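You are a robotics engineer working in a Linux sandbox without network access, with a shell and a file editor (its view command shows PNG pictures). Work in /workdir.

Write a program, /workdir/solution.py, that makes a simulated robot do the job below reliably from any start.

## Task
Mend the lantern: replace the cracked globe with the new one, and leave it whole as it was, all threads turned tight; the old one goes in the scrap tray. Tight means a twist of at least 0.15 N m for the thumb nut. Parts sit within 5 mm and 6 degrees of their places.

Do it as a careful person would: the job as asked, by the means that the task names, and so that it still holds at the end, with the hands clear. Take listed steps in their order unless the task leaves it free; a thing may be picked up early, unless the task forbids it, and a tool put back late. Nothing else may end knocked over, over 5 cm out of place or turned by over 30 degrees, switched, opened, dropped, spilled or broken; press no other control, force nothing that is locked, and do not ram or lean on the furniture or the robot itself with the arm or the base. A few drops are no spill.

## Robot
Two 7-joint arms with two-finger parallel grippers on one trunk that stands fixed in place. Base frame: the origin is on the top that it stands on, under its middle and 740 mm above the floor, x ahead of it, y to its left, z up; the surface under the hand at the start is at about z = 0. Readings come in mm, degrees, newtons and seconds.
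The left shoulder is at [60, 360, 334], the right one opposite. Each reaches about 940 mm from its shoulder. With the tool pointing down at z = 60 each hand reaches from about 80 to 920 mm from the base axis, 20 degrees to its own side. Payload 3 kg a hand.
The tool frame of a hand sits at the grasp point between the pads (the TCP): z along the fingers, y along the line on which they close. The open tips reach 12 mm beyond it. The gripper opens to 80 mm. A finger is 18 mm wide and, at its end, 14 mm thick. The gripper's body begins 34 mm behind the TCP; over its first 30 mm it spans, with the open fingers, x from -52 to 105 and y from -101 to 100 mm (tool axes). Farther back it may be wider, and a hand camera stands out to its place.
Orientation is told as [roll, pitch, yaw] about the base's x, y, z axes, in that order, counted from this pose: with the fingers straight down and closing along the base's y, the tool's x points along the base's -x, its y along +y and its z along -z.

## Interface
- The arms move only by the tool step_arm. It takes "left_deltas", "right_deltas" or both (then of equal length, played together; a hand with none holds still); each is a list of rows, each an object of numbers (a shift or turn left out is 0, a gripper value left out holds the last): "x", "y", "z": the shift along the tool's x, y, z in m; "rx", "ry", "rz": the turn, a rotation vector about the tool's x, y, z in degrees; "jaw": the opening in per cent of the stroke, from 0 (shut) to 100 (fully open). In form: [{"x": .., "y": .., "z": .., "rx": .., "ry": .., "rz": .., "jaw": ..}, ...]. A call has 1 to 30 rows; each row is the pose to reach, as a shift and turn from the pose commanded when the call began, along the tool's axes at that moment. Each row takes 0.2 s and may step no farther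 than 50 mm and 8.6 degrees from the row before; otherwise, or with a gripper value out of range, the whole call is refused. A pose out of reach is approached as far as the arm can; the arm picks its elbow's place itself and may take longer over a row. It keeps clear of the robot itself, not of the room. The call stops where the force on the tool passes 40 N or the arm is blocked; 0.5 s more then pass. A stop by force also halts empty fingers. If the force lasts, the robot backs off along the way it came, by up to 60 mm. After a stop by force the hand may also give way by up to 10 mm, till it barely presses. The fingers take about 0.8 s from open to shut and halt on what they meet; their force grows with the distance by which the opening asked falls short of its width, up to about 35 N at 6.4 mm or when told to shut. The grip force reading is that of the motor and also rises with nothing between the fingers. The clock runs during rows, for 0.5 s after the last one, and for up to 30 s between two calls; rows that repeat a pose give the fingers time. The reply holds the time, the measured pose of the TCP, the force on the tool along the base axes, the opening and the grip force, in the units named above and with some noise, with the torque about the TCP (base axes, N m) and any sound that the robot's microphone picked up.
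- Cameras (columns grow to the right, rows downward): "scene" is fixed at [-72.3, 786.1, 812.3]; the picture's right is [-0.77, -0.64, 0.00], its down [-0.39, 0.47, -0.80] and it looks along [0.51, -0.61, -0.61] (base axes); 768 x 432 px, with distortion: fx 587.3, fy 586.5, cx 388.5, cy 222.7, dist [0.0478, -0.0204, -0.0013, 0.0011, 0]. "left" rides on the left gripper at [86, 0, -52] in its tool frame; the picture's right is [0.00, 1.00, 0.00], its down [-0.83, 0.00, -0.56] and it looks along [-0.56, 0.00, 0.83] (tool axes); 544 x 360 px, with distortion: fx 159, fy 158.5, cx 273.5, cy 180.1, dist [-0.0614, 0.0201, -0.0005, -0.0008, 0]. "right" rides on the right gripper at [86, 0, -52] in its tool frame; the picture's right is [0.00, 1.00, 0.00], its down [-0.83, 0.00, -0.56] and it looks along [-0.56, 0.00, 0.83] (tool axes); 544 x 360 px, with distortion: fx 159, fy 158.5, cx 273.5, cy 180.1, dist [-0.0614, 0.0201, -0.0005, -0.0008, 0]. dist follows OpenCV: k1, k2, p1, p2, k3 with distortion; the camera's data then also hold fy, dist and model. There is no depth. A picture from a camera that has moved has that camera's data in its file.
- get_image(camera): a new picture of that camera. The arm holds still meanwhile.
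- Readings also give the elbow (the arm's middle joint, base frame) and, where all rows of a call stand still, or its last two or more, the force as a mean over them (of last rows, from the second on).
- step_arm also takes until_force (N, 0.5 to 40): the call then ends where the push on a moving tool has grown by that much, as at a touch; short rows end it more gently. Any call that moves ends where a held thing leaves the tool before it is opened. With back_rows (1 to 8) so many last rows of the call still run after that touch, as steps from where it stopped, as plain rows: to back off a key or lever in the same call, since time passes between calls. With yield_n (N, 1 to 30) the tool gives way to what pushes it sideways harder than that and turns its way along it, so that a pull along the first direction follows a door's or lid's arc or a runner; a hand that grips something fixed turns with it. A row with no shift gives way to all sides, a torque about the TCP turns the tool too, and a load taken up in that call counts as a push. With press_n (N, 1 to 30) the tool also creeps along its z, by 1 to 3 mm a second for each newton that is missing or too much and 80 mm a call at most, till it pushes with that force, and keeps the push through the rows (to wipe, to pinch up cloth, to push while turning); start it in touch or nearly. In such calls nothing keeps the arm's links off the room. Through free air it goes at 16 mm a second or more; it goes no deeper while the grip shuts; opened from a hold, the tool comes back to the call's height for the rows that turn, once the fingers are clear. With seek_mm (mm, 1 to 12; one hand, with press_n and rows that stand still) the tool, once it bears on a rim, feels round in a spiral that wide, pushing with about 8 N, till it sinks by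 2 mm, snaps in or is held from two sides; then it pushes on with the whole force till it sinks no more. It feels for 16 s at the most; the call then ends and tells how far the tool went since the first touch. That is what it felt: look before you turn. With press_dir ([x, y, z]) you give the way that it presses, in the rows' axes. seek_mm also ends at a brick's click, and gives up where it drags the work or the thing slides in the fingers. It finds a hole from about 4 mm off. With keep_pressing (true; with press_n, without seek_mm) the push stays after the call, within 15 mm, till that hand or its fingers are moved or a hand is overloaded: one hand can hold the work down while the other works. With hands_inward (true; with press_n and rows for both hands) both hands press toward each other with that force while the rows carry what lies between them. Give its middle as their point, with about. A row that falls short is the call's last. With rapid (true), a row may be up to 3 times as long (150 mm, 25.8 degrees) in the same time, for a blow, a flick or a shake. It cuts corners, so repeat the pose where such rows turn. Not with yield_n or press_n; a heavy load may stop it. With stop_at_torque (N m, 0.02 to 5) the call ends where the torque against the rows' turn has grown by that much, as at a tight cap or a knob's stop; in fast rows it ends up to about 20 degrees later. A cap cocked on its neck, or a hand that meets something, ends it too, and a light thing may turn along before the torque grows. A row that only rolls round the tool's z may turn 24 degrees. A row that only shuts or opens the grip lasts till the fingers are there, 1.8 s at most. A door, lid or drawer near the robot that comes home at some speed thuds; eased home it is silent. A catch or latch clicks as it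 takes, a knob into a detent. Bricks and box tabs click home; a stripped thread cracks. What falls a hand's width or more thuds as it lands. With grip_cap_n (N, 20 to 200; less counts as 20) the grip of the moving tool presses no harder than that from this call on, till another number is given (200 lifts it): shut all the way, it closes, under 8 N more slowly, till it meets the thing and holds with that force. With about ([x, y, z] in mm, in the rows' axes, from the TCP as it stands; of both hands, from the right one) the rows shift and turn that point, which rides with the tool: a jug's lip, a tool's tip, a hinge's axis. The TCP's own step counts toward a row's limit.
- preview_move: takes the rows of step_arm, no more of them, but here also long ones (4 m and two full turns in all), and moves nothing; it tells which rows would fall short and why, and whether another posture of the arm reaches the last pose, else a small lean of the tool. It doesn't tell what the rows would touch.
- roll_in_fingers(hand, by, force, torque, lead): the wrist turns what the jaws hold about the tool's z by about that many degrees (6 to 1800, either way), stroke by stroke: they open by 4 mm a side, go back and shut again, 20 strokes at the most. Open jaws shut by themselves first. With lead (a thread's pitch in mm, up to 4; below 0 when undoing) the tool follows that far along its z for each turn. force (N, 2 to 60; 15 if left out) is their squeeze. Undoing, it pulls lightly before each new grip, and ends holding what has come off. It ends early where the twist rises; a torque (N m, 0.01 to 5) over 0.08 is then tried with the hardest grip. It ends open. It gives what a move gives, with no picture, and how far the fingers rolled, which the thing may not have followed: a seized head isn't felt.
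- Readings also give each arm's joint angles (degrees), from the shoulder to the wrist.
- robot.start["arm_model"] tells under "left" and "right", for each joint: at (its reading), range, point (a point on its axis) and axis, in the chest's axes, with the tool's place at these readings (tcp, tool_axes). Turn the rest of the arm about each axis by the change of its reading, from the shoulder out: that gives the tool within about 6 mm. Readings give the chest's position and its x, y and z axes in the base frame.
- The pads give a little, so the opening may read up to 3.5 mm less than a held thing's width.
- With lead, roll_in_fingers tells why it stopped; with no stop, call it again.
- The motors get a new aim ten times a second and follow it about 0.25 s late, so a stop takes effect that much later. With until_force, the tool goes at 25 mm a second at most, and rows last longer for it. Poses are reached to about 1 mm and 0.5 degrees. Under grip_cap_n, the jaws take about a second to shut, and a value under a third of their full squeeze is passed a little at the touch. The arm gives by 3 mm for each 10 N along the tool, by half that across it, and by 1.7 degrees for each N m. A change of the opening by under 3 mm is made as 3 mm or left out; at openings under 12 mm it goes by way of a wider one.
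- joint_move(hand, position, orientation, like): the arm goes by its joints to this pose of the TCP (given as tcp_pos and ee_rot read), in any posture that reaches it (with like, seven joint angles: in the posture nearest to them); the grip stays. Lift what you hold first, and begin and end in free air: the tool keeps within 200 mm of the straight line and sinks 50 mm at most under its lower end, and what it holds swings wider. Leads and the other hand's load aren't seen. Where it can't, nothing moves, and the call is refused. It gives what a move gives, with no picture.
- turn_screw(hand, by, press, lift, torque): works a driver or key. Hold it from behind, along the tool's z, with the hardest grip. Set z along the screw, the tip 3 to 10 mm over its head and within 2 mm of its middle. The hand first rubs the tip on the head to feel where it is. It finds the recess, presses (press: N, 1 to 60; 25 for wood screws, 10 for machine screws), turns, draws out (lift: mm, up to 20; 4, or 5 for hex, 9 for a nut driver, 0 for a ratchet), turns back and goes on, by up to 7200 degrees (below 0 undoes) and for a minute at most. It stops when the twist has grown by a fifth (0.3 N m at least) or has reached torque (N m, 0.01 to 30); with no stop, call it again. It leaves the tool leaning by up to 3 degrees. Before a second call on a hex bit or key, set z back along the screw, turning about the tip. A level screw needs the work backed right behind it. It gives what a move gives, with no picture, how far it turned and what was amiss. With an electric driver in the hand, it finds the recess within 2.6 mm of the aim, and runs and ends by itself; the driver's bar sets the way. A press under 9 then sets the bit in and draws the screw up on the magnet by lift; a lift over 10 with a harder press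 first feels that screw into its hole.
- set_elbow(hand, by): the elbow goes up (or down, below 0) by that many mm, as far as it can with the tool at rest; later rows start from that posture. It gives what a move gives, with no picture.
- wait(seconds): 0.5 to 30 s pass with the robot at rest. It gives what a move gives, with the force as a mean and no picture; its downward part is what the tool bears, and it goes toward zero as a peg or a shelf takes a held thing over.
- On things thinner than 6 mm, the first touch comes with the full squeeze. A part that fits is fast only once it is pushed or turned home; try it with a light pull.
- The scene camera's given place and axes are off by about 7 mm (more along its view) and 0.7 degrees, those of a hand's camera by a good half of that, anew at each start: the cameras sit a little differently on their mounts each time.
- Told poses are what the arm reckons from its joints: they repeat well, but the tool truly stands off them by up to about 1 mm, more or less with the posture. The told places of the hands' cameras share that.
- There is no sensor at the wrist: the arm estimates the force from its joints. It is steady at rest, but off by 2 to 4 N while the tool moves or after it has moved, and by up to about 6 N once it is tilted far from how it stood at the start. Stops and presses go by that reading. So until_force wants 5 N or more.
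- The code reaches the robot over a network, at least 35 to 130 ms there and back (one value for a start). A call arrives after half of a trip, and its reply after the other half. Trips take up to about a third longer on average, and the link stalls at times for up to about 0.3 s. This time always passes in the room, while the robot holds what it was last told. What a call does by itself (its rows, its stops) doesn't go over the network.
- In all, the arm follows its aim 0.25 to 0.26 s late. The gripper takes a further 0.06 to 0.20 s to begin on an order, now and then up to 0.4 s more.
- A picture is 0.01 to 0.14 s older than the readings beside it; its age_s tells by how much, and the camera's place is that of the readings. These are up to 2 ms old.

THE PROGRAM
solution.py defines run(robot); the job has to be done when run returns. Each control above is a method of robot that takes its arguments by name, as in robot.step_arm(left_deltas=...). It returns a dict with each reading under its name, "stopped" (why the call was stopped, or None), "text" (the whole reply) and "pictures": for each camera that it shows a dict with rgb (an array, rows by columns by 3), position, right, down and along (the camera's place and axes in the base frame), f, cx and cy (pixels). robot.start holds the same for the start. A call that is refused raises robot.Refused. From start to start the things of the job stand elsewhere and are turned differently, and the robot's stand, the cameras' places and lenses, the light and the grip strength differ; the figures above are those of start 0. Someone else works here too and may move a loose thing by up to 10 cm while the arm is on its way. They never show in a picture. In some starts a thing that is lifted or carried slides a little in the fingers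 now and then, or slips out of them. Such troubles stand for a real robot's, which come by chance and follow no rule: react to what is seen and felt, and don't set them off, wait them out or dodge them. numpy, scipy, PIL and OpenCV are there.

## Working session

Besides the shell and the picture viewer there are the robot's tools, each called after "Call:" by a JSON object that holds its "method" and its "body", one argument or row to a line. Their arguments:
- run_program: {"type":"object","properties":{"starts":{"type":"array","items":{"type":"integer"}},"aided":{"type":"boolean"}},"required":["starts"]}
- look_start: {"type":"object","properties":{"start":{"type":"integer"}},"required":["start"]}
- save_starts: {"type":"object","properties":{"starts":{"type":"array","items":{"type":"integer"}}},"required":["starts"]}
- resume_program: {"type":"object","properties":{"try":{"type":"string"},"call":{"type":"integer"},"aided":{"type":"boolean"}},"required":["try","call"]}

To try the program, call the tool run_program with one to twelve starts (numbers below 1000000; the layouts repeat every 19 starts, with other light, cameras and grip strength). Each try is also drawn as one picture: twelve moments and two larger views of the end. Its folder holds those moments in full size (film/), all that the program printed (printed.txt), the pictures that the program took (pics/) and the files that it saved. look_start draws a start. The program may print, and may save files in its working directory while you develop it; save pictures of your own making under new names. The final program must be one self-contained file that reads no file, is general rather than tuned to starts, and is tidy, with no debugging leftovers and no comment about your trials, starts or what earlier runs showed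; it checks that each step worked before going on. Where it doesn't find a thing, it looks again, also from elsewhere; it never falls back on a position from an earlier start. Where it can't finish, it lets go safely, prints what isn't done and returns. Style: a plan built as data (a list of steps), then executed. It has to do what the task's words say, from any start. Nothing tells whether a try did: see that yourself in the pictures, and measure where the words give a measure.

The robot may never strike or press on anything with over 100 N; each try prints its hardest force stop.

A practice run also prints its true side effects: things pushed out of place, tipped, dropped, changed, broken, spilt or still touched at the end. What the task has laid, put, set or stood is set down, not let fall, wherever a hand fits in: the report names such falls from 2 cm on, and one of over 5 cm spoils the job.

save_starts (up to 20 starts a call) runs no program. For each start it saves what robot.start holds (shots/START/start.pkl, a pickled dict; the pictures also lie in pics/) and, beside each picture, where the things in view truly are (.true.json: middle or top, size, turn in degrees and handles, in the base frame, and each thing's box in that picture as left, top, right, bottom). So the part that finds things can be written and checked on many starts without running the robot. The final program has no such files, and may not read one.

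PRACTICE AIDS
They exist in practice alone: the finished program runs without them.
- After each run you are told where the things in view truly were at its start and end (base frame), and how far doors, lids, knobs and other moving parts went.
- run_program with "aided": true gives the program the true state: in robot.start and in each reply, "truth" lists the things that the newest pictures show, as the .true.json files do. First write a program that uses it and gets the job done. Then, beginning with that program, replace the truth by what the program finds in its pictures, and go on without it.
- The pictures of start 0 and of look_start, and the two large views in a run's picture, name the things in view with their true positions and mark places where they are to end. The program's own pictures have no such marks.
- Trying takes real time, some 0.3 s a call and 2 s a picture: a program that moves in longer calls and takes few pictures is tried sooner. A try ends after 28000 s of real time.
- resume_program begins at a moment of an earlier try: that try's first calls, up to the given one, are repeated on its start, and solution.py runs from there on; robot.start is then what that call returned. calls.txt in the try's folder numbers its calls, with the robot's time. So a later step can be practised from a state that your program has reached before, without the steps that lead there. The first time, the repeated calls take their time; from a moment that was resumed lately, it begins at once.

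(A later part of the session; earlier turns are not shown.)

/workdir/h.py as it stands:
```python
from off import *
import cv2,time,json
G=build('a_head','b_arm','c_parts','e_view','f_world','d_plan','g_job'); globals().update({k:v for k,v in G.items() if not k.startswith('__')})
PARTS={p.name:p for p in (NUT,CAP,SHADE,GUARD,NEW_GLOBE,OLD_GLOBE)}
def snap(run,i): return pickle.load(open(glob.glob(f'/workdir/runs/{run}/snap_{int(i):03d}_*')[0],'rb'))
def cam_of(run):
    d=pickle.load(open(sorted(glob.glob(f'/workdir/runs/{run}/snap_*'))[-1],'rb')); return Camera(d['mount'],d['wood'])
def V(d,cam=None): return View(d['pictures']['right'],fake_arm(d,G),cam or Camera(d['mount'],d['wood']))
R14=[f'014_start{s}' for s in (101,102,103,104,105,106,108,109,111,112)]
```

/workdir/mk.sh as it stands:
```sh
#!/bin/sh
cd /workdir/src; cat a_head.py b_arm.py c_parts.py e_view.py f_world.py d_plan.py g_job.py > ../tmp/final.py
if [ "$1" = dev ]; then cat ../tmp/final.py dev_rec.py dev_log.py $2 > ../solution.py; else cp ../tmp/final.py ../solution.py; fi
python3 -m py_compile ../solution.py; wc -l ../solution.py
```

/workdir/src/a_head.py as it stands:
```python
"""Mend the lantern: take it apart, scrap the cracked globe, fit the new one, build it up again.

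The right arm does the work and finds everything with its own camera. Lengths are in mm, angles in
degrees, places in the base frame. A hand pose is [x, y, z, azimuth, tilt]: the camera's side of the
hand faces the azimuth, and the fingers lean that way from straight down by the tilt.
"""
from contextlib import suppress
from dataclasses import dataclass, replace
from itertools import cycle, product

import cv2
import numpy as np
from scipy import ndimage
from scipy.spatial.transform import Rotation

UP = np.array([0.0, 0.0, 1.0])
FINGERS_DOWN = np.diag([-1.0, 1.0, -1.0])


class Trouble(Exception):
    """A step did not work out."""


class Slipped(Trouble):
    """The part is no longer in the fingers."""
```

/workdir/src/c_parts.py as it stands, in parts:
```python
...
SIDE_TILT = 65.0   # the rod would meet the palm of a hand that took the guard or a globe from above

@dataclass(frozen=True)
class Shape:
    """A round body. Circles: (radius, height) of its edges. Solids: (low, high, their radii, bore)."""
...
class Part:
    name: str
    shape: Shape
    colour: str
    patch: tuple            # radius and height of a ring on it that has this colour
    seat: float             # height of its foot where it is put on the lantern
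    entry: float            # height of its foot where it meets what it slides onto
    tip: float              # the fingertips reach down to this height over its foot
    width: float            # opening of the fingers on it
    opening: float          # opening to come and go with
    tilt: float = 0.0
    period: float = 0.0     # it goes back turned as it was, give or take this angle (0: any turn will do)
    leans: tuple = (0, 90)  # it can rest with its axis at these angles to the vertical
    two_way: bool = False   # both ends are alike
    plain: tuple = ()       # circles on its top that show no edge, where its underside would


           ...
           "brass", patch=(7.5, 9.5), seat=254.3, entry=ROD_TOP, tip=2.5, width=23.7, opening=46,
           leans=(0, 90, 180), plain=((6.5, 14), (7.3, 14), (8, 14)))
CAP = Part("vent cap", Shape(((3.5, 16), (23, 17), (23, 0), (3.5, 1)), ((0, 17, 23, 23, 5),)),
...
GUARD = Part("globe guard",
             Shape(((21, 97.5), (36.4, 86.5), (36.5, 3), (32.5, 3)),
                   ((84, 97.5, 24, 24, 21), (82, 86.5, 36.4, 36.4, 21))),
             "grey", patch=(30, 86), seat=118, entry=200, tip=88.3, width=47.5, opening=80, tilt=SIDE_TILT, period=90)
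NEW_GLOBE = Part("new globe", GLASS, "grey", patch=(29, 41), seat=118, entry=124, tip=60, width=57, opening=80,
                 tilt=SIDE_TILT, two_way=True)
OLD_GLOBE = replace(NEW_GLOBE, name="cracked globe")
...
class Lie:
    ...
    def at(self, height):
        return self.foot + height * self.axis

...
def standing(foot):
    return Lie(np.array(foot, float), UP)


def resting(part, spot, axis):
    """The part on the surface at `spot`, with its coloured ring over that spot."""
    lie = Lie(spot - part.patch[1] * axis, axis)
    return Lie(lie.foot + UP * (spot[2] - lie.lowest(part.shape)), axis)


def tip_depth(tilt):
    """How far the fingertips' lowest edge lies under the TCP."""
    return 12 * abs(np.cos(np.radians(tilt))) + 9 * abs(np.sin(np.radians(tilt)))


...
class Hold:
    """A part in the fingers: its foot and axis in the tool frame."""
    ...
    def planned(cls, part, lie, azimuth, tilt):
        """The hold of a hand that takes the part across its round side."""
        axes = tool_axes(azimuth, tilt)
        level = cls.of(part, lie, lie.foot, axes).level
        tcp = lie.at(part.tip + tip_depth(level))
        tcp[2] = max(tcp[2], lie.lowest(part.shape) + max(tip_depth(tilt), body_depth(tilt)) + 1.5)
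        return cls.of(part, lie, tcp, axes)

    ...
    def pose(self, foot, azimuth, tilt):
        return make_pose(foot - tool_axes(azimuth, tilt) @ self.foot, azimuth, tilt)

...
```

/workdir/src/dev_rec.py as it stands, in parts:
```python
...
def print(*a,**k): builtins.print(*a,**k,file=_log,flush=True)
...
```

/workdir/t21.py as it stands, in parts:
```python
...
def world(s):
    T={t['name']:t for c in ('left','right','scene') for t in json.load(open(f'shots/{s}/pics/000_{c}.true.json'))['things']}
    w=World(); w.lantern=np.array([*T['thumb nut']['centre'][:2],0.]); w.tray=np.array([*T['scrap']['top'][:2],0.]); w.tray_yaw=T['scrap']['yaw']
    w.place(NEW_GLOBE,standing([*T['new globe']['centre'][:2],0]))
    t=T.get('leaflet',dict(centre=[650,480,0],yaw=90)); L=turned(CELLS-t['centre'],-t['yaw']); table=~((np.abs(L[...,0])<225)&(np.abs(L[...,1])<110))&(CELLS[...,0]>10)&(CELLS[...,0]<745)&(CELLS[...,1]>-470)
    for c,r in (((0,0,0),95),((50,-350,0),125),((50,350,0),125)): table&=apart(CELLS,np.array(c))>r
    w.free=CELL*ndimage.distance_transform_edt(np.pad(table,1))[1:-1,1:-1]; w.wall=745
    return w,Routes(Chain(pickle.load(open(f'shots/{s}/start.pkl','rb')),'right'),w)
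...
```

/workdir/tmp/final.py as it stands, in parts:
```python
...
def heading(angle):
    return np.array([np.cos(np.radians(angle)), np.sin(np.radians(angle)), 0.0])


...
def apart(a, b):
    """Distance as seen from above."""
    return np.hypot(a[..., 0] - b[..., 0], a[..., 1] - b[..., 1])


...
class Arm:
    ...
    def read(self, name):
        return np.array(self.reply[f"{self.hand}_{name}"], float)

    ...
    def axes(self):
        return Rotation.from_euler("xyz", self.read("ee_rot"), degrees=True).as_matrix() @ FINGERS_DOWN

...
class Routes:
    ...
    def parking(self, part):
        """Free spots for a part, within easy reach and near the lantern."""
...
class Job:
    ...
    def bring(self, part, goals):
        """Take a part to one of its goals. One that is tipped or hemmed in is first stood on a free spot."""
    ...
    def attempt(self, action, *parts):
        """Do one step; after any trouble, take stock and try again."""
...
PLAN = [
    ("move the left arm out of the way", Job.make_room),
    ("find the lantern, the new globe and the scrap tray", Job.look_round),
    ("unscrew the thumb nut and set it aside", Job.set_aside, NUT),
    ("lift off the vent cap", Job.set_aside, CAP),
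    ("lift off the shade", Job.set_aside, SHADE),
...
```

```bash
cd /workdir; python3 - <<'E'
p='src/c_parts.py'; s=open(p).read()
s=s.replace('''@dataclass(frozen=True)
class Part:''','''@dataclass(frozen=True, eq=False)
class Part:''')
s=s.replace('''    tilt: float = 0.0
    period''','''    tilt: float = 0.0
    short: float = 0.0      # a tilted hand stays this far short of its axis
    slack: float = 12.0     # it is home when it bears within this height over its seat
    period''')
s=s.replace('''        tcp = lie.at(part.tip + tip_depth(level))
''','''        tcp = lie.at(part.tip + tip_depth(level)) - part.short * np.sign(round(level)) * np.cross(axes[:, 1], lie.axis)
''')
s=s.replace("leans=(0, 90, 180), plain","slack=2.1, leans=(0, 90, 180), plain")
s=s.replace("tilt=SIDE_TILT, two_way=True)","tilt=SIDE_TILT, slack=2.1, two_way=True)")
open(p,'w').write(s)
E
cat > t26.py <<'E'
from h import *
object.__setattr__(GUARD,'short',5.); object.__setattr__(GUARD,'tip',70.)
for az in (0,90):
    h=Hold.planned(GUARD,standing([0,0,0]),az,65); print(h.pose(np.zeros(3),az,65),h.level)
lie=resting(GUARD,np.zeros(3),heading(0))
for az in (0,180):
  for t in (-25,0,45):
    h=Hold.planned(GUARD,lie,az,t); print(az,t,h.pose(lie.foot,az,t)[:3]-lie.foot,h.level)
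E
python3 t26.py
```

```text
[ 5.    0.   83.23  0.   65.  ] 65.0
[ 0.    5.   83.23 90.   65.  ] 65.0
0 -25 [83.23  0.   -5.  ] 65.0
0 0 [79.  0. -5.] 90.0
0 45 [84.85  0.   -5.  ] 135.0
180 -25 [83.23  0.   -5.  ] -115.00000000000003
180 0 [79.  0. -5.] -90.0
180 45 [84.85 -0.   -5.  ] -45.00000000000001
```

```bash
cd /workdir; sed -i 's/ - part.short \* np.sign(round(level))/ + part.short * np.sign(round(level))/' src/c_parts.py; python3 t26.py | head -4
cat > src/x_grip.py <<'E'

def _exp(robot):
    job = Job(robot)
    for title,*step in PLAN[:5]:
        if not job.attempt(*step): return
    VAR=[dict(tip=88.3,short=0.,width=47.5),dict(tip=87.8,short=5.5,width=47.5),dict(tip=69.8,short=5.,width=72.0)]
    tally=[]
    for k in range(15):
        for n,v in VAR[(k+2)%3].items(): object.__setattr__(GUARD,n,v)
        print('VARIANT',(k+2)%3)
        def go(job,part):
            here=job.world.lie(part).foot
            job.bring(part, lambda: [s for s in job.routes.parking(part) if apart(s,here)>60][:2] or job.routes.parking(part))
        if not job.attempt(go,GUARD): break
_run=_exp
_take=Job.take
def _take2(self,route):
    _take(self,route); print('   took',route.hold.part.name,'w',self.arm.width)
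Job.take=_take2
E
./mk.sh dev x_grip.py
```

```text
[-5.    0.   83.23  0.   65.  ] 65.0
[-0.   -5.   83.23 90.   65.  ] 65.0
0 -25 [83.23  0.    5.  ] 65.0
0 0 [79.  0.  5.] 90.0
1479 ../solution.py
```

Call:
{"method": "run_program", "body": {
  "starts": [102,103,104,105,106,109,111,112],
  "aided": true
}}

```text
start 102: the program ran to its end; ended at 1238 s after 649 calls; force stops 0; side effects: none; picture: runs/015_start102/film.png
truly, at the start (base frame, mm): gas lantern base middle [339.0, 178.0, 129.0], turned -66.0 degrees; new globe middle [259.0, -35.0, 41.0], turned 108.0 degrees; globe guard middle [339.0, 178.0, 167.0], turned -66.0 degrees; lantern shade middle [339.0, 178.0, 220.0], turned -66.0 degrees; vent cap middle [339.0, 178.0, 240.0], turned -66.0 degrees; thumb nut middle [339.0, 178.0, 255.0], turned -66.0 degrees; cracked globe middle [339.0, 178.0, 159.0], turned -66.0 degrees; scrap top [462.0, -149.0, 4.0], turned -91.0 degrees; leaflet middle [571.0, 314.0, 133.0], turned -86.0 degrees
truly, at the end (base frame, mm): gas lantern base middle [339.0, 177.0, 129.0], turned -66.0 degrees; new globe middle [259.0, -35.0, 41.0], turned 108.0 degrees; globe guard middle [469.0, -334.0, 49.0], turned 105.0 degrees; lantern shade middle [626.0, -164.0, 12.0], turned -120.0 degrees; vent cap middle [585.0, -54.0, 9.0], turned -116.0 degrees; thumb nut middle [405.0, -14.0, 7.0], turned -154.0 degrees; cracked globe middle [338.0, 177.0, 159.0], turned -66.0 degrees; scrap top [462.0, -149.0, 4.0], turned -91.0 degrees; scrap tray middle [462.0, -149.0, 15.0], turned -91.0 degrees
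['trouble: it slipped out of the fingers', 'trouble: it slipped out of the fingers', '[195|55] SLID [0.3 0.2 4.1] level 66', 'trouble: the globe guard is not where it should be', 'trouble: it slipped out of the fingers', '[617|161] SLID [-5.1  0.1 10.7] level 60']

start 103: the program ran to its end; ended at 1347 s after 717 calls; force stops 0; side effects: none; picture: runs/015_start103/film.png
truly, at the start (base frame, mm): gas lantern base middle [390.0, 220.0, 129.0], turned -164.0 degrees; new globe middle [175.0, 23.0, 41.0], turned -155.0 degrees; globe guard middle [390.0, 220.0, 167.0], turned -164.0 degrees; lantern shade middle [390.0, 220.0, 220.0], turned -164.0 degrees; vent cap middle [390.0, 220.0, 240.0], turned -164.0 degrees; thumb nut middle [390.0, 220.0, 255.0], turned -164.0 degrees; cracked globe middle [390.0, 220.0, 159.0], turned -164.0 degrees; scrap top [426.0, -240.0, 4.0], turned -119.0 degrees; leaflet middle [595.0, 507.0, 133.0], turned -89.0 degrees
truly, at the end (base frame, mm): gas lantern base middle [390.0, 220.0, 129.0], turned -164.0 degrees; new globe middle [175.0, 23.0, 41.0], turned -155.0 degrees; globe guard middle [402.0, -46.0, 49.0], turned 0.0 degrees; lantern shade middle [537.0, 55.0, 12.0], turned 166.0 degrees; vent cap middle [345.0, 40.0, 9.0], turned -130.0 degrees; thumb nut middle [430.0, 40.0, 7.0], turned 106.0 degrees; cracked globe middle [389.0, 220.0, 159.0], turned -164.0 degrees; scrap top [426.0, -240.0, 4.0], turned -119.0 degrees; scrap tray middle [426.0, -240.0, 15.0], turned -119.0 degrees
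['trouble: it slipped out of the fingers', 'trouble: it slipped out of the fingers', 'trouble: the globe guard is not in sight', 'trouble: the globe guard is not where it was', 'trouble: it slipped out of the fingers', 'trouble: it slipped out of the fingers']

start 104: the program ran to its end; ended at 1017 s after 539 calls; force stops 0; side effects: none; picture: runs/015_start104/film.png
truly, at the start (base frame, mm): gas lantern base middle [291.0, 123.0, 129.0], turned -63.0 degrees; new globe middle [442.0, 82.0, 41.0], turned 101.0 degrees; globe guard middle [291.0, 123.0, 167.0], turned -63.0 degrees; lantern shade middle [291.0, 123.0, 220.0], turned -63.0 degrees; vent cap middle [291.0, 123.0, 240.0], turned -63.0 degrees; thumb nut middle [291.0, 123.0, 255.0], turned -63.0 degrees; cracked globe middle [291.0, 123.0, 159.0], turned -63.0 degrees; leaflet middle [634.0, 377.0, 133.0], turned -96.0 degrees
truly, at the end (base frame, mm): gas lantern base middle [291.0, 123.0, 129.0], turned -63.0 degrees; new globe middle [442.0, 82.0, 41.0], turned 101.0 degrees; globe guard middle [560.0, -154.0, 49.0], turned -105.0 degrees; lantern shade middle [546.0, -24.0, 12.0], turned -93.0 degrees; vent cap middle [435.0, -69.0, 9.0], turned -94.0 degrees; thumb nut middle [361.0, -50.0, 7.0], turned -88.0 degrees; cracked globe middle [291.0, 123.0, 159.0], turned -63.0 degrees; scrap top [262.0, -172.0, 4.0], turned -108.0 degrees; scrap tray middle [262.0, -172.0, 15.0], turned -108.0 degrees
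['trouble: it slipped out of the fingers', '[366|92] SLID [ 1.9 -0.2  2. ] level 65']

start 105: the program ran to its end; ended at 1420 s after 775 calls; force stops 0; side effects: none; picture: runs/015_start105/film.png
truly, at the start (base frame, mm): gas lantern base middle [315.0, 210.0, 129.0], turned -121.0 degrees; new globe middle [305.0, 33.0, 41.0], turned -116.0 degrees; globe guard middle [315.0, 210.0, 167.0], turned -121.0 degrees; lantern shade middle [315.0, 210.0, 220.0], turned -121.0 degrees; vent cap middle [315.0, 210.0, 240.0], turned -121.0 degrees; thumb nut middle [315.0, 210.0, 255.0], turned -121.0 degrees; cracked globe middle [315.0, 210.0, 159.0], turned -121.0 degrees; scrap top [524.0, -91.0, 4.0], turned -97.0 degrees; leaflet middle [632.0, 464.0, 133.0], turned -73.0 degrees
truly, at the end (base frame, mm): gas lantern base middle [315.0, 209.0, 129.0], turned -121.0 degrees; new globe middle [305.0, 33.0, 41.0], turned -116.0 degrees; globe guard middle [630.0, 56.0, 49.0], turned -176.0 degrees; lantern shade middle [363.0, -101.0, 12.0], turned 172.0 degrees; vent cap middle [528.0, 57.0, 9.0], turned -151.0 degrees; thumb nut middle [469.0, 106.0, 7.0], turned 66.0 degrees; cracked globe middle [315.0, 209.0, 159.0], turned -121.0 degrees; scrap top [524.0, -91.0, 4.0], turned -97.0 degrees; scrap tray middle [524.0, -91.0, 15.0], turned -97.0 degrees
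['[123|32] SLID [-12.3  -0.4   1.4] level 68', 'trouble: it slipped out of the fingers', 'trouble: the globe guard is not where it should be', 'trouble: it slipped out of the fingers', 'trouble: it slipped out of the fingers', 'trouble: it slipped out of the fingers', 'trouble: it slipped out of the fingers']

start 106: the program ran to its end; ended at 955 s after 515 calls; force stops 0; side effects: none; picture: runs/015_start106/film.png
truly, at the start (base frame, mm): gas lantern base middle [492.0, 179.0, 129.0], turned -101.0 degrees; new globe middle [148.0, -8.0, 41.0], turned -54.0 degrees; globe guard middle [492.0, 179.0, 167.0], turned -101.0 degrees; lantern shade middle [492.0, 179.0, 220.0], turned -101.0 degrees; vent cap middle [492.0, 179.0, 240.0], turned -101.0 degrees; thumb nut middle [492.0, 179.0, 255.0], turned -101.0 degrees; cracked globe middle [492.0, 179.0, 159.0], turned -101.0 degrees; scrap top [487.0, -211.0, 4.0], turned -62.0 degrees; leaflet middle [625.0, 542.0, 133.0], turned -75.0 degrees
truly, at the end (base frame, mm): gas lantern base middle [492.0, 179.0, 129.0], turned -101.0 degrees; new globe middle [148.0, -8.0, 41.0], turned -54.0 degrees; globe guard middle [276.0, 189.0, 49.0], turned -132.0 degrees; lantern shade middle [340.0, 75.0, 12.0], turned -67.0 degrees; vent cap middle [435.0, 5.0, 9.0], turned -131.0 degrees; thumb nut middle [527.0, 1.0, 7.0], turned 130.0 degrees; cracked globe middle [492.0, 180.0, 159.0], turned -101.0 degrees; scrap top [487.0, -211.0, 4.0], turned -62.0 degrees; scrap tray middle [487.0, -211.0, 15.0], turned -62.0 degrees
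['[47|14] SLID [-3.   0.   6.2] level 0']

start 109: the program ran to its end; ended at 996 s after 552 calls; force stops 0; side effects: none; picture: runs/015_start109/film.png
truly, at the start (base frame, mm): gas lantern base middle [286.0, 169.0, 129.0], turned -89.0 degrees; new globe middle [457.0, -72.0, 41.0], turned -90.0 degrees; globe guard middle [286.0, 169.0, 167.0], turned -89.0 degrees; lantern shade middle [286.0, 169.0, 220.0], turned -89.0 degrees; vent cap middle [286.0, 169.0, 240.0], turned -89.0 degrees; thumb nut middle [286.0, 169.0, 255.0], turned -89.0 degrees; cracked globe middle [286.0, 169.0, 159.0], turned -89.0 degrees; scrap top [474.0, -221.0, 4.0], turned -70.0 degrees
truly, at the end (base frame, mm): gas lantern base middle [286.0, 169.0, 129.0], turned -89.0 degrees; new globe middle [457.0, -72.0, 41.0], turned -90.0 degrees; globe guard middle [499.0, 130.0, 49.0], turned -120.0 degrees; lantern shade middle [609.0, -58.0, 12.0], turned -127.0 degrees; vent cap middle [556.0, 46.0, 9.0], turned -118.0 degrees; thumb nut middle [306.0, -15.0, 7.0], turned 180.0 degrees; cracked globe middle [287.0, 169.0, 159.0], turned -89.0 degrees; scrap top [474.0, -221.0, 4.0], turned -70.0 degrees; scrap tray middle [474.0, -221.0, 15.0], turned -70.0 degrees
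['[47|14] SLID [ 0.9 -0.   2.8] level -2', '[97|26] SLID [ 1.2 -0.1  5.6] level 0', 'trouble: it slipped out of the fingers', '[487|115] SLID [-6.1  0.4  1.1] level 66']

start 111: the program ran to its end; ended at 1090 s after 606 calls; force stops 0; side effects: none; picture: runs/015_start111/film.png
truly, at the start (base frame, mm): gas lantern base middle [493.0, 17.0, 129.0], turned -173.0 degrees; new globe middle [282.0, 74.0, 41.0], turned -107.0 degrees; globe guard middle [493.0, 17.0, 167.0], turned -173.0 degrees; lantern shade middle [493.0, 17.0, 220.0], turned -173.0 degrees; vent cap middle [493.0, 17.0, 240.0], turned -173.0 degrees; thumb nut middle [493.0, 17.0, 255.0], turned -173.0 degrees; cracked globe middle [493.0, 17.0, 159.0], turned -173.0 degrees; scrap top [272.0, -155.0, 4.0], turned -96.0 degrees; leaflet middle [580.0, 362.0, 133.0], turned -77.0 degrees
truly, at the end (base frame, mm): gas lantern base middle [493.0, 17.0, 129.0], turned -173.0 degrees; new globe middle [282.0, 74.0, 41.0], turned -107.0 degrees; globe guard middle [490.0, -355.0, 49.0], turned 14.0 degrees; lantern shade middle [560.0, -241.0, 12.0], turned 157.0 degrees; vent cap middle [466.0, -167.0, 9.0], turned 157.0 degrees; thumb nut middle [594.0, -135.0, 7.0], turned -170.0 degrees; cracked globe middle [493.0, 17.0, 159.0], turned -173.0 degrees; scrap top [272.0, -155.0, 4.0], turned -96.0 degrees; scrap tray middle [272.0, -155.0, 15.0], turned -96.0 degrees
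['trouble: it slipped out of the fingers', 'trouble: it slipped out of the fingers']

start 112: the program ran to its end; ended at 1060 s after 561 calls; force stops 0; side effects: none; picture: runs/015_start112/film.png
truly, at the start (base frame, mm): gas lantern base middle [206.0, 127.0, 129.0], turned -67.0 degrees; new globe middle [365.0, 150.0, 41.0], turned 117.0 degrees; globe guard middle [206.0, 127.0, 167.0], turned -67.0 degrees; lantern shade middle [206.0, 127.0, 220.0], turned -67.0 degrees; vent cap middle [206.0, 127.0, 240.0], turned -67.0 degrees; thumb nut middle [206.0, 127.0, 255.0], turned -67.0 degrees; cracked globe middle [206.0, 127.0, 159.0], turned -67.0 degrees; scrap top [236.0, -120.0, 4.0], turned -120.0 degrees; leaflet middle [559.0, 375.0, 133.0], turned -86.0 degrees
truly, at the end (base frame, mm): gas lantern base middle [206.0, 127.0, 129.0], turned -67.0 degrees; new globe middle [365.0, 150.0, 41.0], turned 117.0 degrees; globe guard middle [705.0, -139.0, 49.0], turned -23.0 degrees; lantern shade middle [432.0, -97.0, 12.0], turned -98.0 degrees; vent cap middle [420.0, 10.0, 9.0], turned -127.0 degrees; thumb nut middle [340.0, -6.0, 7.0], turned -175.0 degrees; cracked globe middle [206.0, 127.0, 159.0], turned -67.0 degrees; scrap top [236.0, -120.0, 4.0], turned -120.0 degrees
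['trouble: the globe guard has moved', '[284|73] SLID [3.1 0.  4.9] level 64', 'trouble: it slipped out of the fingers', 'trouble: the globe guard is not in sight', 'trouble: the fingers did not close on the globe guard', 'trouble: the fingers did not close on the globe guard', 'trouble: the fingers did not close on the globe guard', 'trouble: the globe guard is not where it should be', 'trouble: the globe guard is not in sight', 'trouble: the globe guard is not in sight']
```

```bash
cd /workdir; for r in runs/015_*; do echo == $r; awk '/^VARIANT/{v=$2; printf " V%s",v} /hold off|SLID|left the tool|trouble: [^i]/{x=$0; sub(/F=.*w=/,"w=",x); sub(/\[.(stopped|heard).*/,"DROP",x); gsub(/  +/," ",x); print "\n     " substr(x,1,110)} /down .* high/{ if ($0 ~ /high -?([3-9]|[0-9][0-9])\./) {x=$0; sub(/.*high/,"high",x); sub(/F.*/,"",x); printf " (%s)",x}}' $r/log.txt | grep -v '^$'; echo; done
```

```text
== runs/015_start102
      [70] t=295.5 step_arm p=[585.2, -56.1, 179.9] w=0.0 DROP
      [103] t=351.6 step_arm p=[586.2, -56.0, 37.0] w=12.8 DROP
 V2
      [195|55] SLID [0.3 0.2 4.1] level 66
 V0 V1 V2 V0
      trouble: the globe guard is not where it should be
      [327|90] hold off [ 0.5 -0.8 4.7] tilt 1
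 (high 5.1 ) V1 V2 V0 V1 V2 V0 V1
      [508|131] hold off [ 0.5 -2.7 -0.7] tilt 0
      [510|132] hold off [-0.1 -2.5 -0.5] tilt 1
 V2 V0
      [555] t=1071.8 step_arm p=[469.5, -330.0, 168.5] w=29.6 DROP
      [615|160] hold off [ 0.1 -1.3 5.1] tilt 1
      [617|161] SLID [-5.1 0.1 10.7] level 60
      [617|161] hold off [ 1.6 -4.5 -3.8] tilt 1
 V1

== runs/015_start103
      [73] t=295.1 step_arm p=[360.3, 102.4, 268.8] w=8.0 DROP
 V2 V0 V1 V2 V0 V1 V2 V0 V1 V2
      [403] t=805.6 step_arm p=[506.6, -71.6, 162.2] w=41.5 DROP
      trouble: the globe guard is not in sight
      trouble: the globe guard is not where it was
      [482|126] hold off [0.5 0.1 1.1] tilt 6
      [484|127] hold off [1.1 0.2 0.3] tilt 5
      [506] t=1004.6 step_arm p=[395.9, -47.6, 127.6] w=29.2 DROP
 V0 V1
      [594] t=1148.7 step_arm p=[395.9, -42.4, 207.4] w=24.8 DROP
 V2 V0 V1 (high 5.0 )

== runs/015_start104
 V2 V0 V1 V2 V0 V1 V2 V0
      [301] t=649.6 step_arm p=[560.4, -154.4, 159.5] w=9.7 DROP
 V1
      [366|92] SLID [ 1.9 -0.2 2. ] level 65
 V2 V0 V1 V2 V0
      [501|122] hold off [ 0.8 -0.7 4.4] tilt 0
      [503|123] hold off [ 0.9 -0.8 3.5] tilt 0
 (high 3.8 ) V1

== runs/015_start105
 V2
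      [123|32] SLID [-12.3 -0.4 1.4] level 68
      [123|32] hold off [-0.1 -1. 1.7] tilt 4
 V0
      [148] t=395.4 step_arm p=[460.0, -265.0, 143.3] w=17.2 DROP
 V1 V2
      trouble: the globe guard is not where it should be
      [267] t=592.4 step_arm p=[456.3, -254.9, 126.4] w=55.0 DROP
      [336] t=718.4 step_arm p=[464.0, -266.7, 103.2] w=47.6 DROP
      [374|102] hold off [ 0.4 -0.7 2.6] tilt 1
      [376|103] hold off [ 0.3 -0.9 3.2] tilt 1
 (high 3.0 ) V0 V1 V2 V0
      [476] t=941.9 step_arm p=[454.6, -260.7, 129.9] w=20.3 DROP
 V1 V2
      [568|149] hold off [ 0.5 -1.1 4. ] tilt 1
      [570|150] hold off [ 0.8 -1.4 3.4] tilt 1
 (high 3.7 ) V0 V1
      [620] t=1176.4 step_arm p=[631.2, 50.3, 121.5] w=8.6 DROP
      [658|173] hold off [0.7 0.3 1.1] tilt 16
      [660|174] hold off [0.8 1. 0.9] tilt 16
 (high 4.3 ) V2 V0 V1

== runs/015_start106
      [47|14] SLID [-3. 0. 6.2] level 0
      [47|14] hold off [ 3.2 -0.2 -2.5] tilt 1
      [49|15] hold off [ 3.6 -0.3 -3.1] tilt 0
 (high -3.0 ) V2 V0 V1 V2 V0 V1 V2 V0 V1 V2 V0 V1 V2 V0 V1

== runs/015_start109
      [47|14] SLID [ 0.9 -0. 2.8] level -2
      [97|26] SLID [ 1.2 -0.1 5.6] level 0
 V2 V0 V1 V2
      [206|50] hold off [1.5 0.1 3.2] tilt 1
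      [208|51] hold off [1.2 0.5 4.1] tilt 1
 (high 3.8 ) V0 V1 V2 V0
      [314|74] hold off [0.9 0.5 3.9] tilt 0
      [316|75] hold off [0.4 0.5 3.3] tilt 0
 (high 3.8 ) V1 V2
      [367] t=716.3 step_arm p=[503.4, 126.4, 114.3] w=33.4 DROP
      [405|97] hold off [0. 0.1 4.5] tilt 1
      [407|98] hold off [ 0.2 -0.3 4.4] tilt 1
 (high 4.5 ) V0 V1 V2
      [487|115] SLID [-6.1 0.4 1.1] level 66
 (high 4.2 ) V0 V1

== runs/015_start111
 V2 V0 V1 V2 V0 V1 V2
      [288] t=601.6 step_arm p=[424.6, -255.3, 175.3] w=15.7 DROP
      [326|80] hold off [-0.4 0.9 0.4] tilt 16
      [328|81] hold off [-0.3 -0.2 0.9] tilt 16
      [346] t=703.7 step_arm p=[429.4, -257.6, 121.4] w=61.6 DROP
 V0 V1 V2 V0 V1 V2 V0 V1

== runs/015_start112
 V2 V0
      [152|39] hold off [ 0.3 -2.7 0.1] tilt 0
 V1
      trouble: the globe guard has moved
 V2 V0 V1
      [284|73] SLID [3.1 0. 4.9] level 64
 V2
      [311|79] hold off [ 0.6 -2.7 -0.1] tilt 1
      [313|80] hold off [ 1. -2.7 0.1] tilt 0
 V0
      [338|85] hold off [ 0.3 -3.4 0.9] tilt 0
      [340|86] hold off [ 0.4 -3.3 0.7] tilt 0
 V1
      [364|91] hold off [ 1.2 -2.6 -0.4] tilt 1
 V2 V0
      [416] t=797.4 step_arm p=[555.7, -125.2, 206.9] w=26.0 DROP
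      trouble: the globe guard is not in sight
      trouble: the fingers did not close on the globe guard
      trouble: the fingers did not close on the globe guard
      trouble: the fingers did not close on the globe guard
      trouble: the globe guard is not where it should be
      trouble: the globe guard is not in sight
      trouble: the globe guard is not in sight
```

```bash
cd /workdir; sed -n '/\[416\]/,$p' runs/015_start112/log.txt | cut -c1-190 | sed 's/  */ /g' | head -40; echo; sed -n '/\[403\]/,/\[506\]/p' runs/015_start103/log.txt | cut -c1-190| sed 's/  */ /g'
```

```text
 [416] t=797.4 step_arm p=[555.7, -125.2, 206.9] F=[0.4, 1.1, 1.8] M=[-0.16, -0.01, -0.05] w=26.0 ['heard: thud', 'stopped in row 5 (right hand): the held thing left the tool; the comma
 trouble: it slipped out of the fingers
 spots globe guard [[705.0, 395.0], [705.0, 440.0], [720.0, -130.0], [675.0, -125.0]] true c=[705.0, -139.0, 49.0] tilt 180 yaw -23.0
 trouble: the globe guard is not in sight
 spots globe guard [[695.0, -145.0], [725.0, -180.0], [410.0, -105.0], [655.0, -120.0]] true c=[705.0, -139.0, 49.0] tilt 180 yaw -23.0
 [448|115] lie globe guard near [ 410. -105.] c=[ 371. -103.6 36.5] lean 90 az 0 score 0.31 true c=[705.0, -139.0, 49.0] tilt 180 yaw -23.0
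 [451] reach [ 425.4 -103.6 36.5 180.1 45. ] room 0.11 q [ 62. 20. -47. 89. 26. 121. 16.]
 [455|118] lie globe guard near [ 408.3 -103.6] c=[ 365.8 -105.4 36.5] lean 90 az 2 score 0.31 true c=[705.0, -139.0, 49.0] tilt 180 yaw -23.0
 trouble: the fingers did not close on the globe guard
 [476] reach [ 420.1 -103.4 36.5 182.1 45. ] room 0.11 q [-14. 19. 45. 91. 10. 115. 33.]
 [480|126] lie globe guard near [ 403. -104.] c=[ 366.6 -102.2 36.5] lean 90 az 3 score 0.33 true c=[705.0, -139.0, 49.0] tilt 180 yaw -23.0
 trouble: the fingers did not close on the globe guard
 [501] reach [420.9 -98.9 36.5 183.4 45. ] room 0.11 q [ 24. 15. 1. 89. 17. 118. 24.]
 [505|134] lie globe guard near [ 403.8 -100. ] c=[367.1 -97.9 36.5] lean 90 az 4 score 0.32 true c=[705.0, -139.0, 49.0] tilt 180 yaw -23.0
 trouble: the fingers did not close on the globe guard
 [526] reach [421.4 -94. 36.5 184.1 45. ] room 0.11 q [ 25. 16. 1. 88. 17. 118. 24.]
 [530|142] lie globe guard near [404.3 -95.2] c=[ 351.3 -101.3 36.5] lean 90 az 4 score 0.16 true c=[705.0, -139.0, 49.0] tilt 180 yaw -23.0
 trouble: the globe guard is not where it should be
 spots globe guard [[695.0, -155.0], [50.0, 660.0], [660.0, -125.0], [410.0, -85.0]] true c=[705.0, -139.0, 49.0] tilt 180 yaw -23.0
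 [549|150] lie globe guard near [410. -85.] c=[372.8 -88.1 36.5] lean 90 az 5 score 0.28 true c=[705.0, -139.0, 49.0] tilt 180 yaw -23.0
 trouble: the globe guard is not in sight
 spots globe guard [[705.0, 390.0], [705.0, 435.0], [715.0, -130.0], [670.0, -125.0]] true c=[705.0, -139.0, 49.0] tilt 180 yaw -23.0
 trouble: the globe guard is not in sight
clock 1059.7 cpu 125

 [403] t=805.6 step_arm p=[506.6, -71.6, 162.2] F=[2.8, 0.4, 5.6] M=[0.42, 0.55, 0.12] w=41.5 ['heard: thud', 'stopped in row 6 (right hand): the held thing left the tool; the commanded
 trouble: it slipped out of the fingers
 spots globe guard [[480.0, 470.0], [725.0, 440.0], [725.0, 395.0], [105.0, 660.0]] true c=[584.0, -114.0, 37.0] tilt 90 yaw -118.0
 trouble: the globe guard is not in sight
 spots globe guard [[480.0, 470.0], [635.0, -540.0], [605.0, -140.0], [545.0, -105.0]] true c=[584.0, -114.0, 37.0] tilt 90 yaw -118.0
 [435|110] lie globe guard near [ 635. -540.] c=[ 607.6 -594.3 36.5] lean 90 az 78 score 0.23 true c=[584.0, -114.0, 37.0] tilt 90 yaw -118.0
 [443|113] lie globe guard near [ 605. -140.] c=[ 583.2 -115.1 36.5] lean 90 az -29 score 0.52 true c=[584.0, -114.0, 37.0] tilt 90 yaw -118.0
 [446|114] missing ['globe guard']
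 trouble: the globe guard is not where it was
 spots globe guard [[660.0, -530.0], [605.0, -135.0], [40.0, 660.0], [535.0, -105.0]] true c=[584.0, -114.0, 37.0] tilt 90 yaw -118.0
 [464|122] lie globe guard near [ 605. -135.] c=[ 583.3 -115. 36.5] lean 90 az -29 score 0.52 true c=[584.0, -114.0, 37.0] tilt 90 yaw -118.0
 [467] reach [ 610.4 -130.2 41.5 -29.3 -5. ] room 1.00 q [ 17. 9. 4. 96. 3. 78. -130.]
 [471|125] lie globe guard near [ 615.8 -133.3] c=[ 582.7 -115.1 36.5] lean 90 az -29 score 0.69 true c=[584.0, -114.0, 37.0] tilt 90 yaw -118.0
 took globe guard w 72.0
 [479] carry to [400. -45. 0.] room 1.00 az -29->-179 tilt -5->79 level 85
 [482|126] hold off [0.5 0.1 1.1] tilt 6
 [484|127] hold off [1.1 0.2 0.3] tilt 5
 [490] down [400. -45. 0.] high 0.5 F [-2.7 -1.3 1.2]
 [493|128] lie globe guard near [400. -45.] c=[390.6 -46.5 48.7] lean 0 az 0 score 0.80 true c=[391.0, -46.0, 49.0] tilt 0 yaw 57.0
 [493] reach [395.4 -47.8 83. 165. 65. ] room 1.00 q [ 21. 19. -0. 91. 39. 123. 40.]
 [498|130] lie globe guard near [390.6 -46.5] c=[391.2 -46.6 48.8] lean 0 az 0 score 0.79 true c=[391.0, -46.0, 49.0] tilt 0 yaw 57.0
 [506] t=1004.6 step_arm p=[395.9, -47.6, 127.6] F=[-0.5, -0.6, -1.0] M=[0.16, -0.01, -0.01] w=29.2 ['stopped in row 10 (right hand): the held thing left the tool; the commanded pose is
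```

```bash
cd /workdir; grep -B2 -A3 "not where it should" runs/015_start10[25]/log.txt | cut -c22-210 | sed 's/  */ /g'; grep -B2 -A3 "has moved" runs/015_start112/log.txt | cut -c1-190| sed 's/  */ /g'; python3 - <<'E'
from h import *
print(snap('015_start112',105)['truth'])
E
```

```text
.txt- [285] reach [ 470. -330.6 101.5 270. 65. ] room 1.00 q [ 35. -5. 1. 124. -49. 105. -47.]
.txt- [289|77] lie globe guard near [ 470. -330.6] c=[ 483.4 -318.2 48.8] lean 0 az 0 score 0.09 true c=[520.0, -372.0, 49.0] tilt 0 yaw -166.0
.txt: trouble: the globe guard is not where it should be
.txt- spots globe guard [[530.0, -385.0], [530.0, -430.0], [575.0, -400.0], [285.0, -505.0]] true c=[533.0, -383.0, 49.0] tilt 0 yaw -167.0
.txt- [308|85] lie globe guard near [ 530. -385.] c=[ 531.3 -384.5 48.8] lean 0 az 0 score 0.71 true c=[533.0, -383.0, 49.0] tilt 0 yaw -167.0
.txt- [311] reach [ 531.3 -384.5 101.5 270. 65. ] room 1.00 q [ 28. -1. -1. 120. -55. 99. -52.]

.txt- [226] reach [ 458.6 -260.4 83. 165. 65. ] room 1.00 q [ -1. 25. 2. 81. 21. 136. 23.]
.txt- [230|60] lie globe guard near [ 453.8 -259.1] c=[ 428.6 -283.8 48.8] lean 0 az 0 score 0.27 true c=[411.0, -297.0, 49.0] tilt 0 yaw 2.0
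.txt: trouble: the globe guard is not where it should be
.txt- spots globe guard [[385.0, -325.0], [420.0, -295.0], [420.0, -355.0], [360.0, -120.0]] true c=[386.0, -320.0, 49.0] tilt 0 yaw 2.0
.txt- [249|68] lie globe guard near [ 385. -325.] c=[ 385.9 -321.5 48.7] lean 0 az 0 score 0.76 true c=[386.0, -320.0, 49.0] tilt 0 yaw 2.0
.txt- [252] reach [ 387.2 -316.6 83. 255. 65. ] room 1.00 q [ 38. -6. 1. 123. -37. 117. -36.]
 [163] reach [ 556.6 -130. 101. 105. 65. ] room 1.00 q [ -1. 5. -1. 114. 60. 91. 57.]
 [167|43] lie globe guard near [ 555.2 -124.7] c=[ 555. -105.3 48.7] lean 0 az 0 score 0.72 true c=[554.0, -74.0, 49.0] tilt 0 yaw -127.0
 trouble: the globe guard has moved
 [179|48] missing ['globe guard']
 spots globe guard [[555.0, -70.0], [555.0, -25.0], [50.0, 660.0], [705.0, 260.0]] true c=[554.0, -65.0, 49.0] tilt 0 yaw -127.0
 [186|51] lie globe guard near [555. -70.] c=[554.2 -66.2 48.7] lean 0 az 0 score 0.71 true c=[554.0, -65.0, 49.0] tilt 0 yaw -127.0
[{'name': 'gas lantern base', 'centre': [206.0, 127.0, 129.0], 'size': [128.0, 128.0, 258.0], 'yaw': -67.0, 'tilt': 0, 'foot_top_z': [0.0, 259.0]}, {'name': 'new globe', 'centre': [365.0, 150.0, 41.0], 'size': [58.0, 58.0, 82.0], 'yaw': 117.0, 'tilt': 0, 'foot_top_z': [0.0, 82.0]}, {'name': 'globe guard', 'centre': [705.0, -139.0, 49.0], 'size': [73.0, 73.0, 98.0], 'yaw': -23.0, 'tilt': 180, 'foot_top_z': [0.0, 98.0]}, {'name': 'lantern shade', 'centre': [425.0, -109.0, 12.0], 'size': [108.0, 105.0, 24.0], 'yaw': -97.0, 'tilt': 0, 'foot_top_z': [0.0, 24.0]}, {'name': 'vent cap', 'centre': [420.0, 10.0, 9.0], 'size': [46.0, 44.0, 17.0], 'yaw': -127.0, 'tilt': 0, 'foot_top_z': [0.0, 17.0]}, {'name': 'thumb nut', 'centre': [340.0, -6.0, 7.0], 'size': [25.0, 25.0, 14.0], 'yaw': -175.0, 'tilt': 0, 'foot_top_z':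 [0.0, 14.0]}, {'name': 'cracked globe', 'centre': [206.0, 127.0, 159.0], 'size': [58.0, 58.0, 82.0], 'yaw': -67.0, 'tilt': 0, 'foot_top_z': [118.0, 200.0]}, {'name': 'scrap', 'top': [236.0, -120.0, 4.0], 'size': [144.0, 114.0], 'yaw': -120.0}]
```

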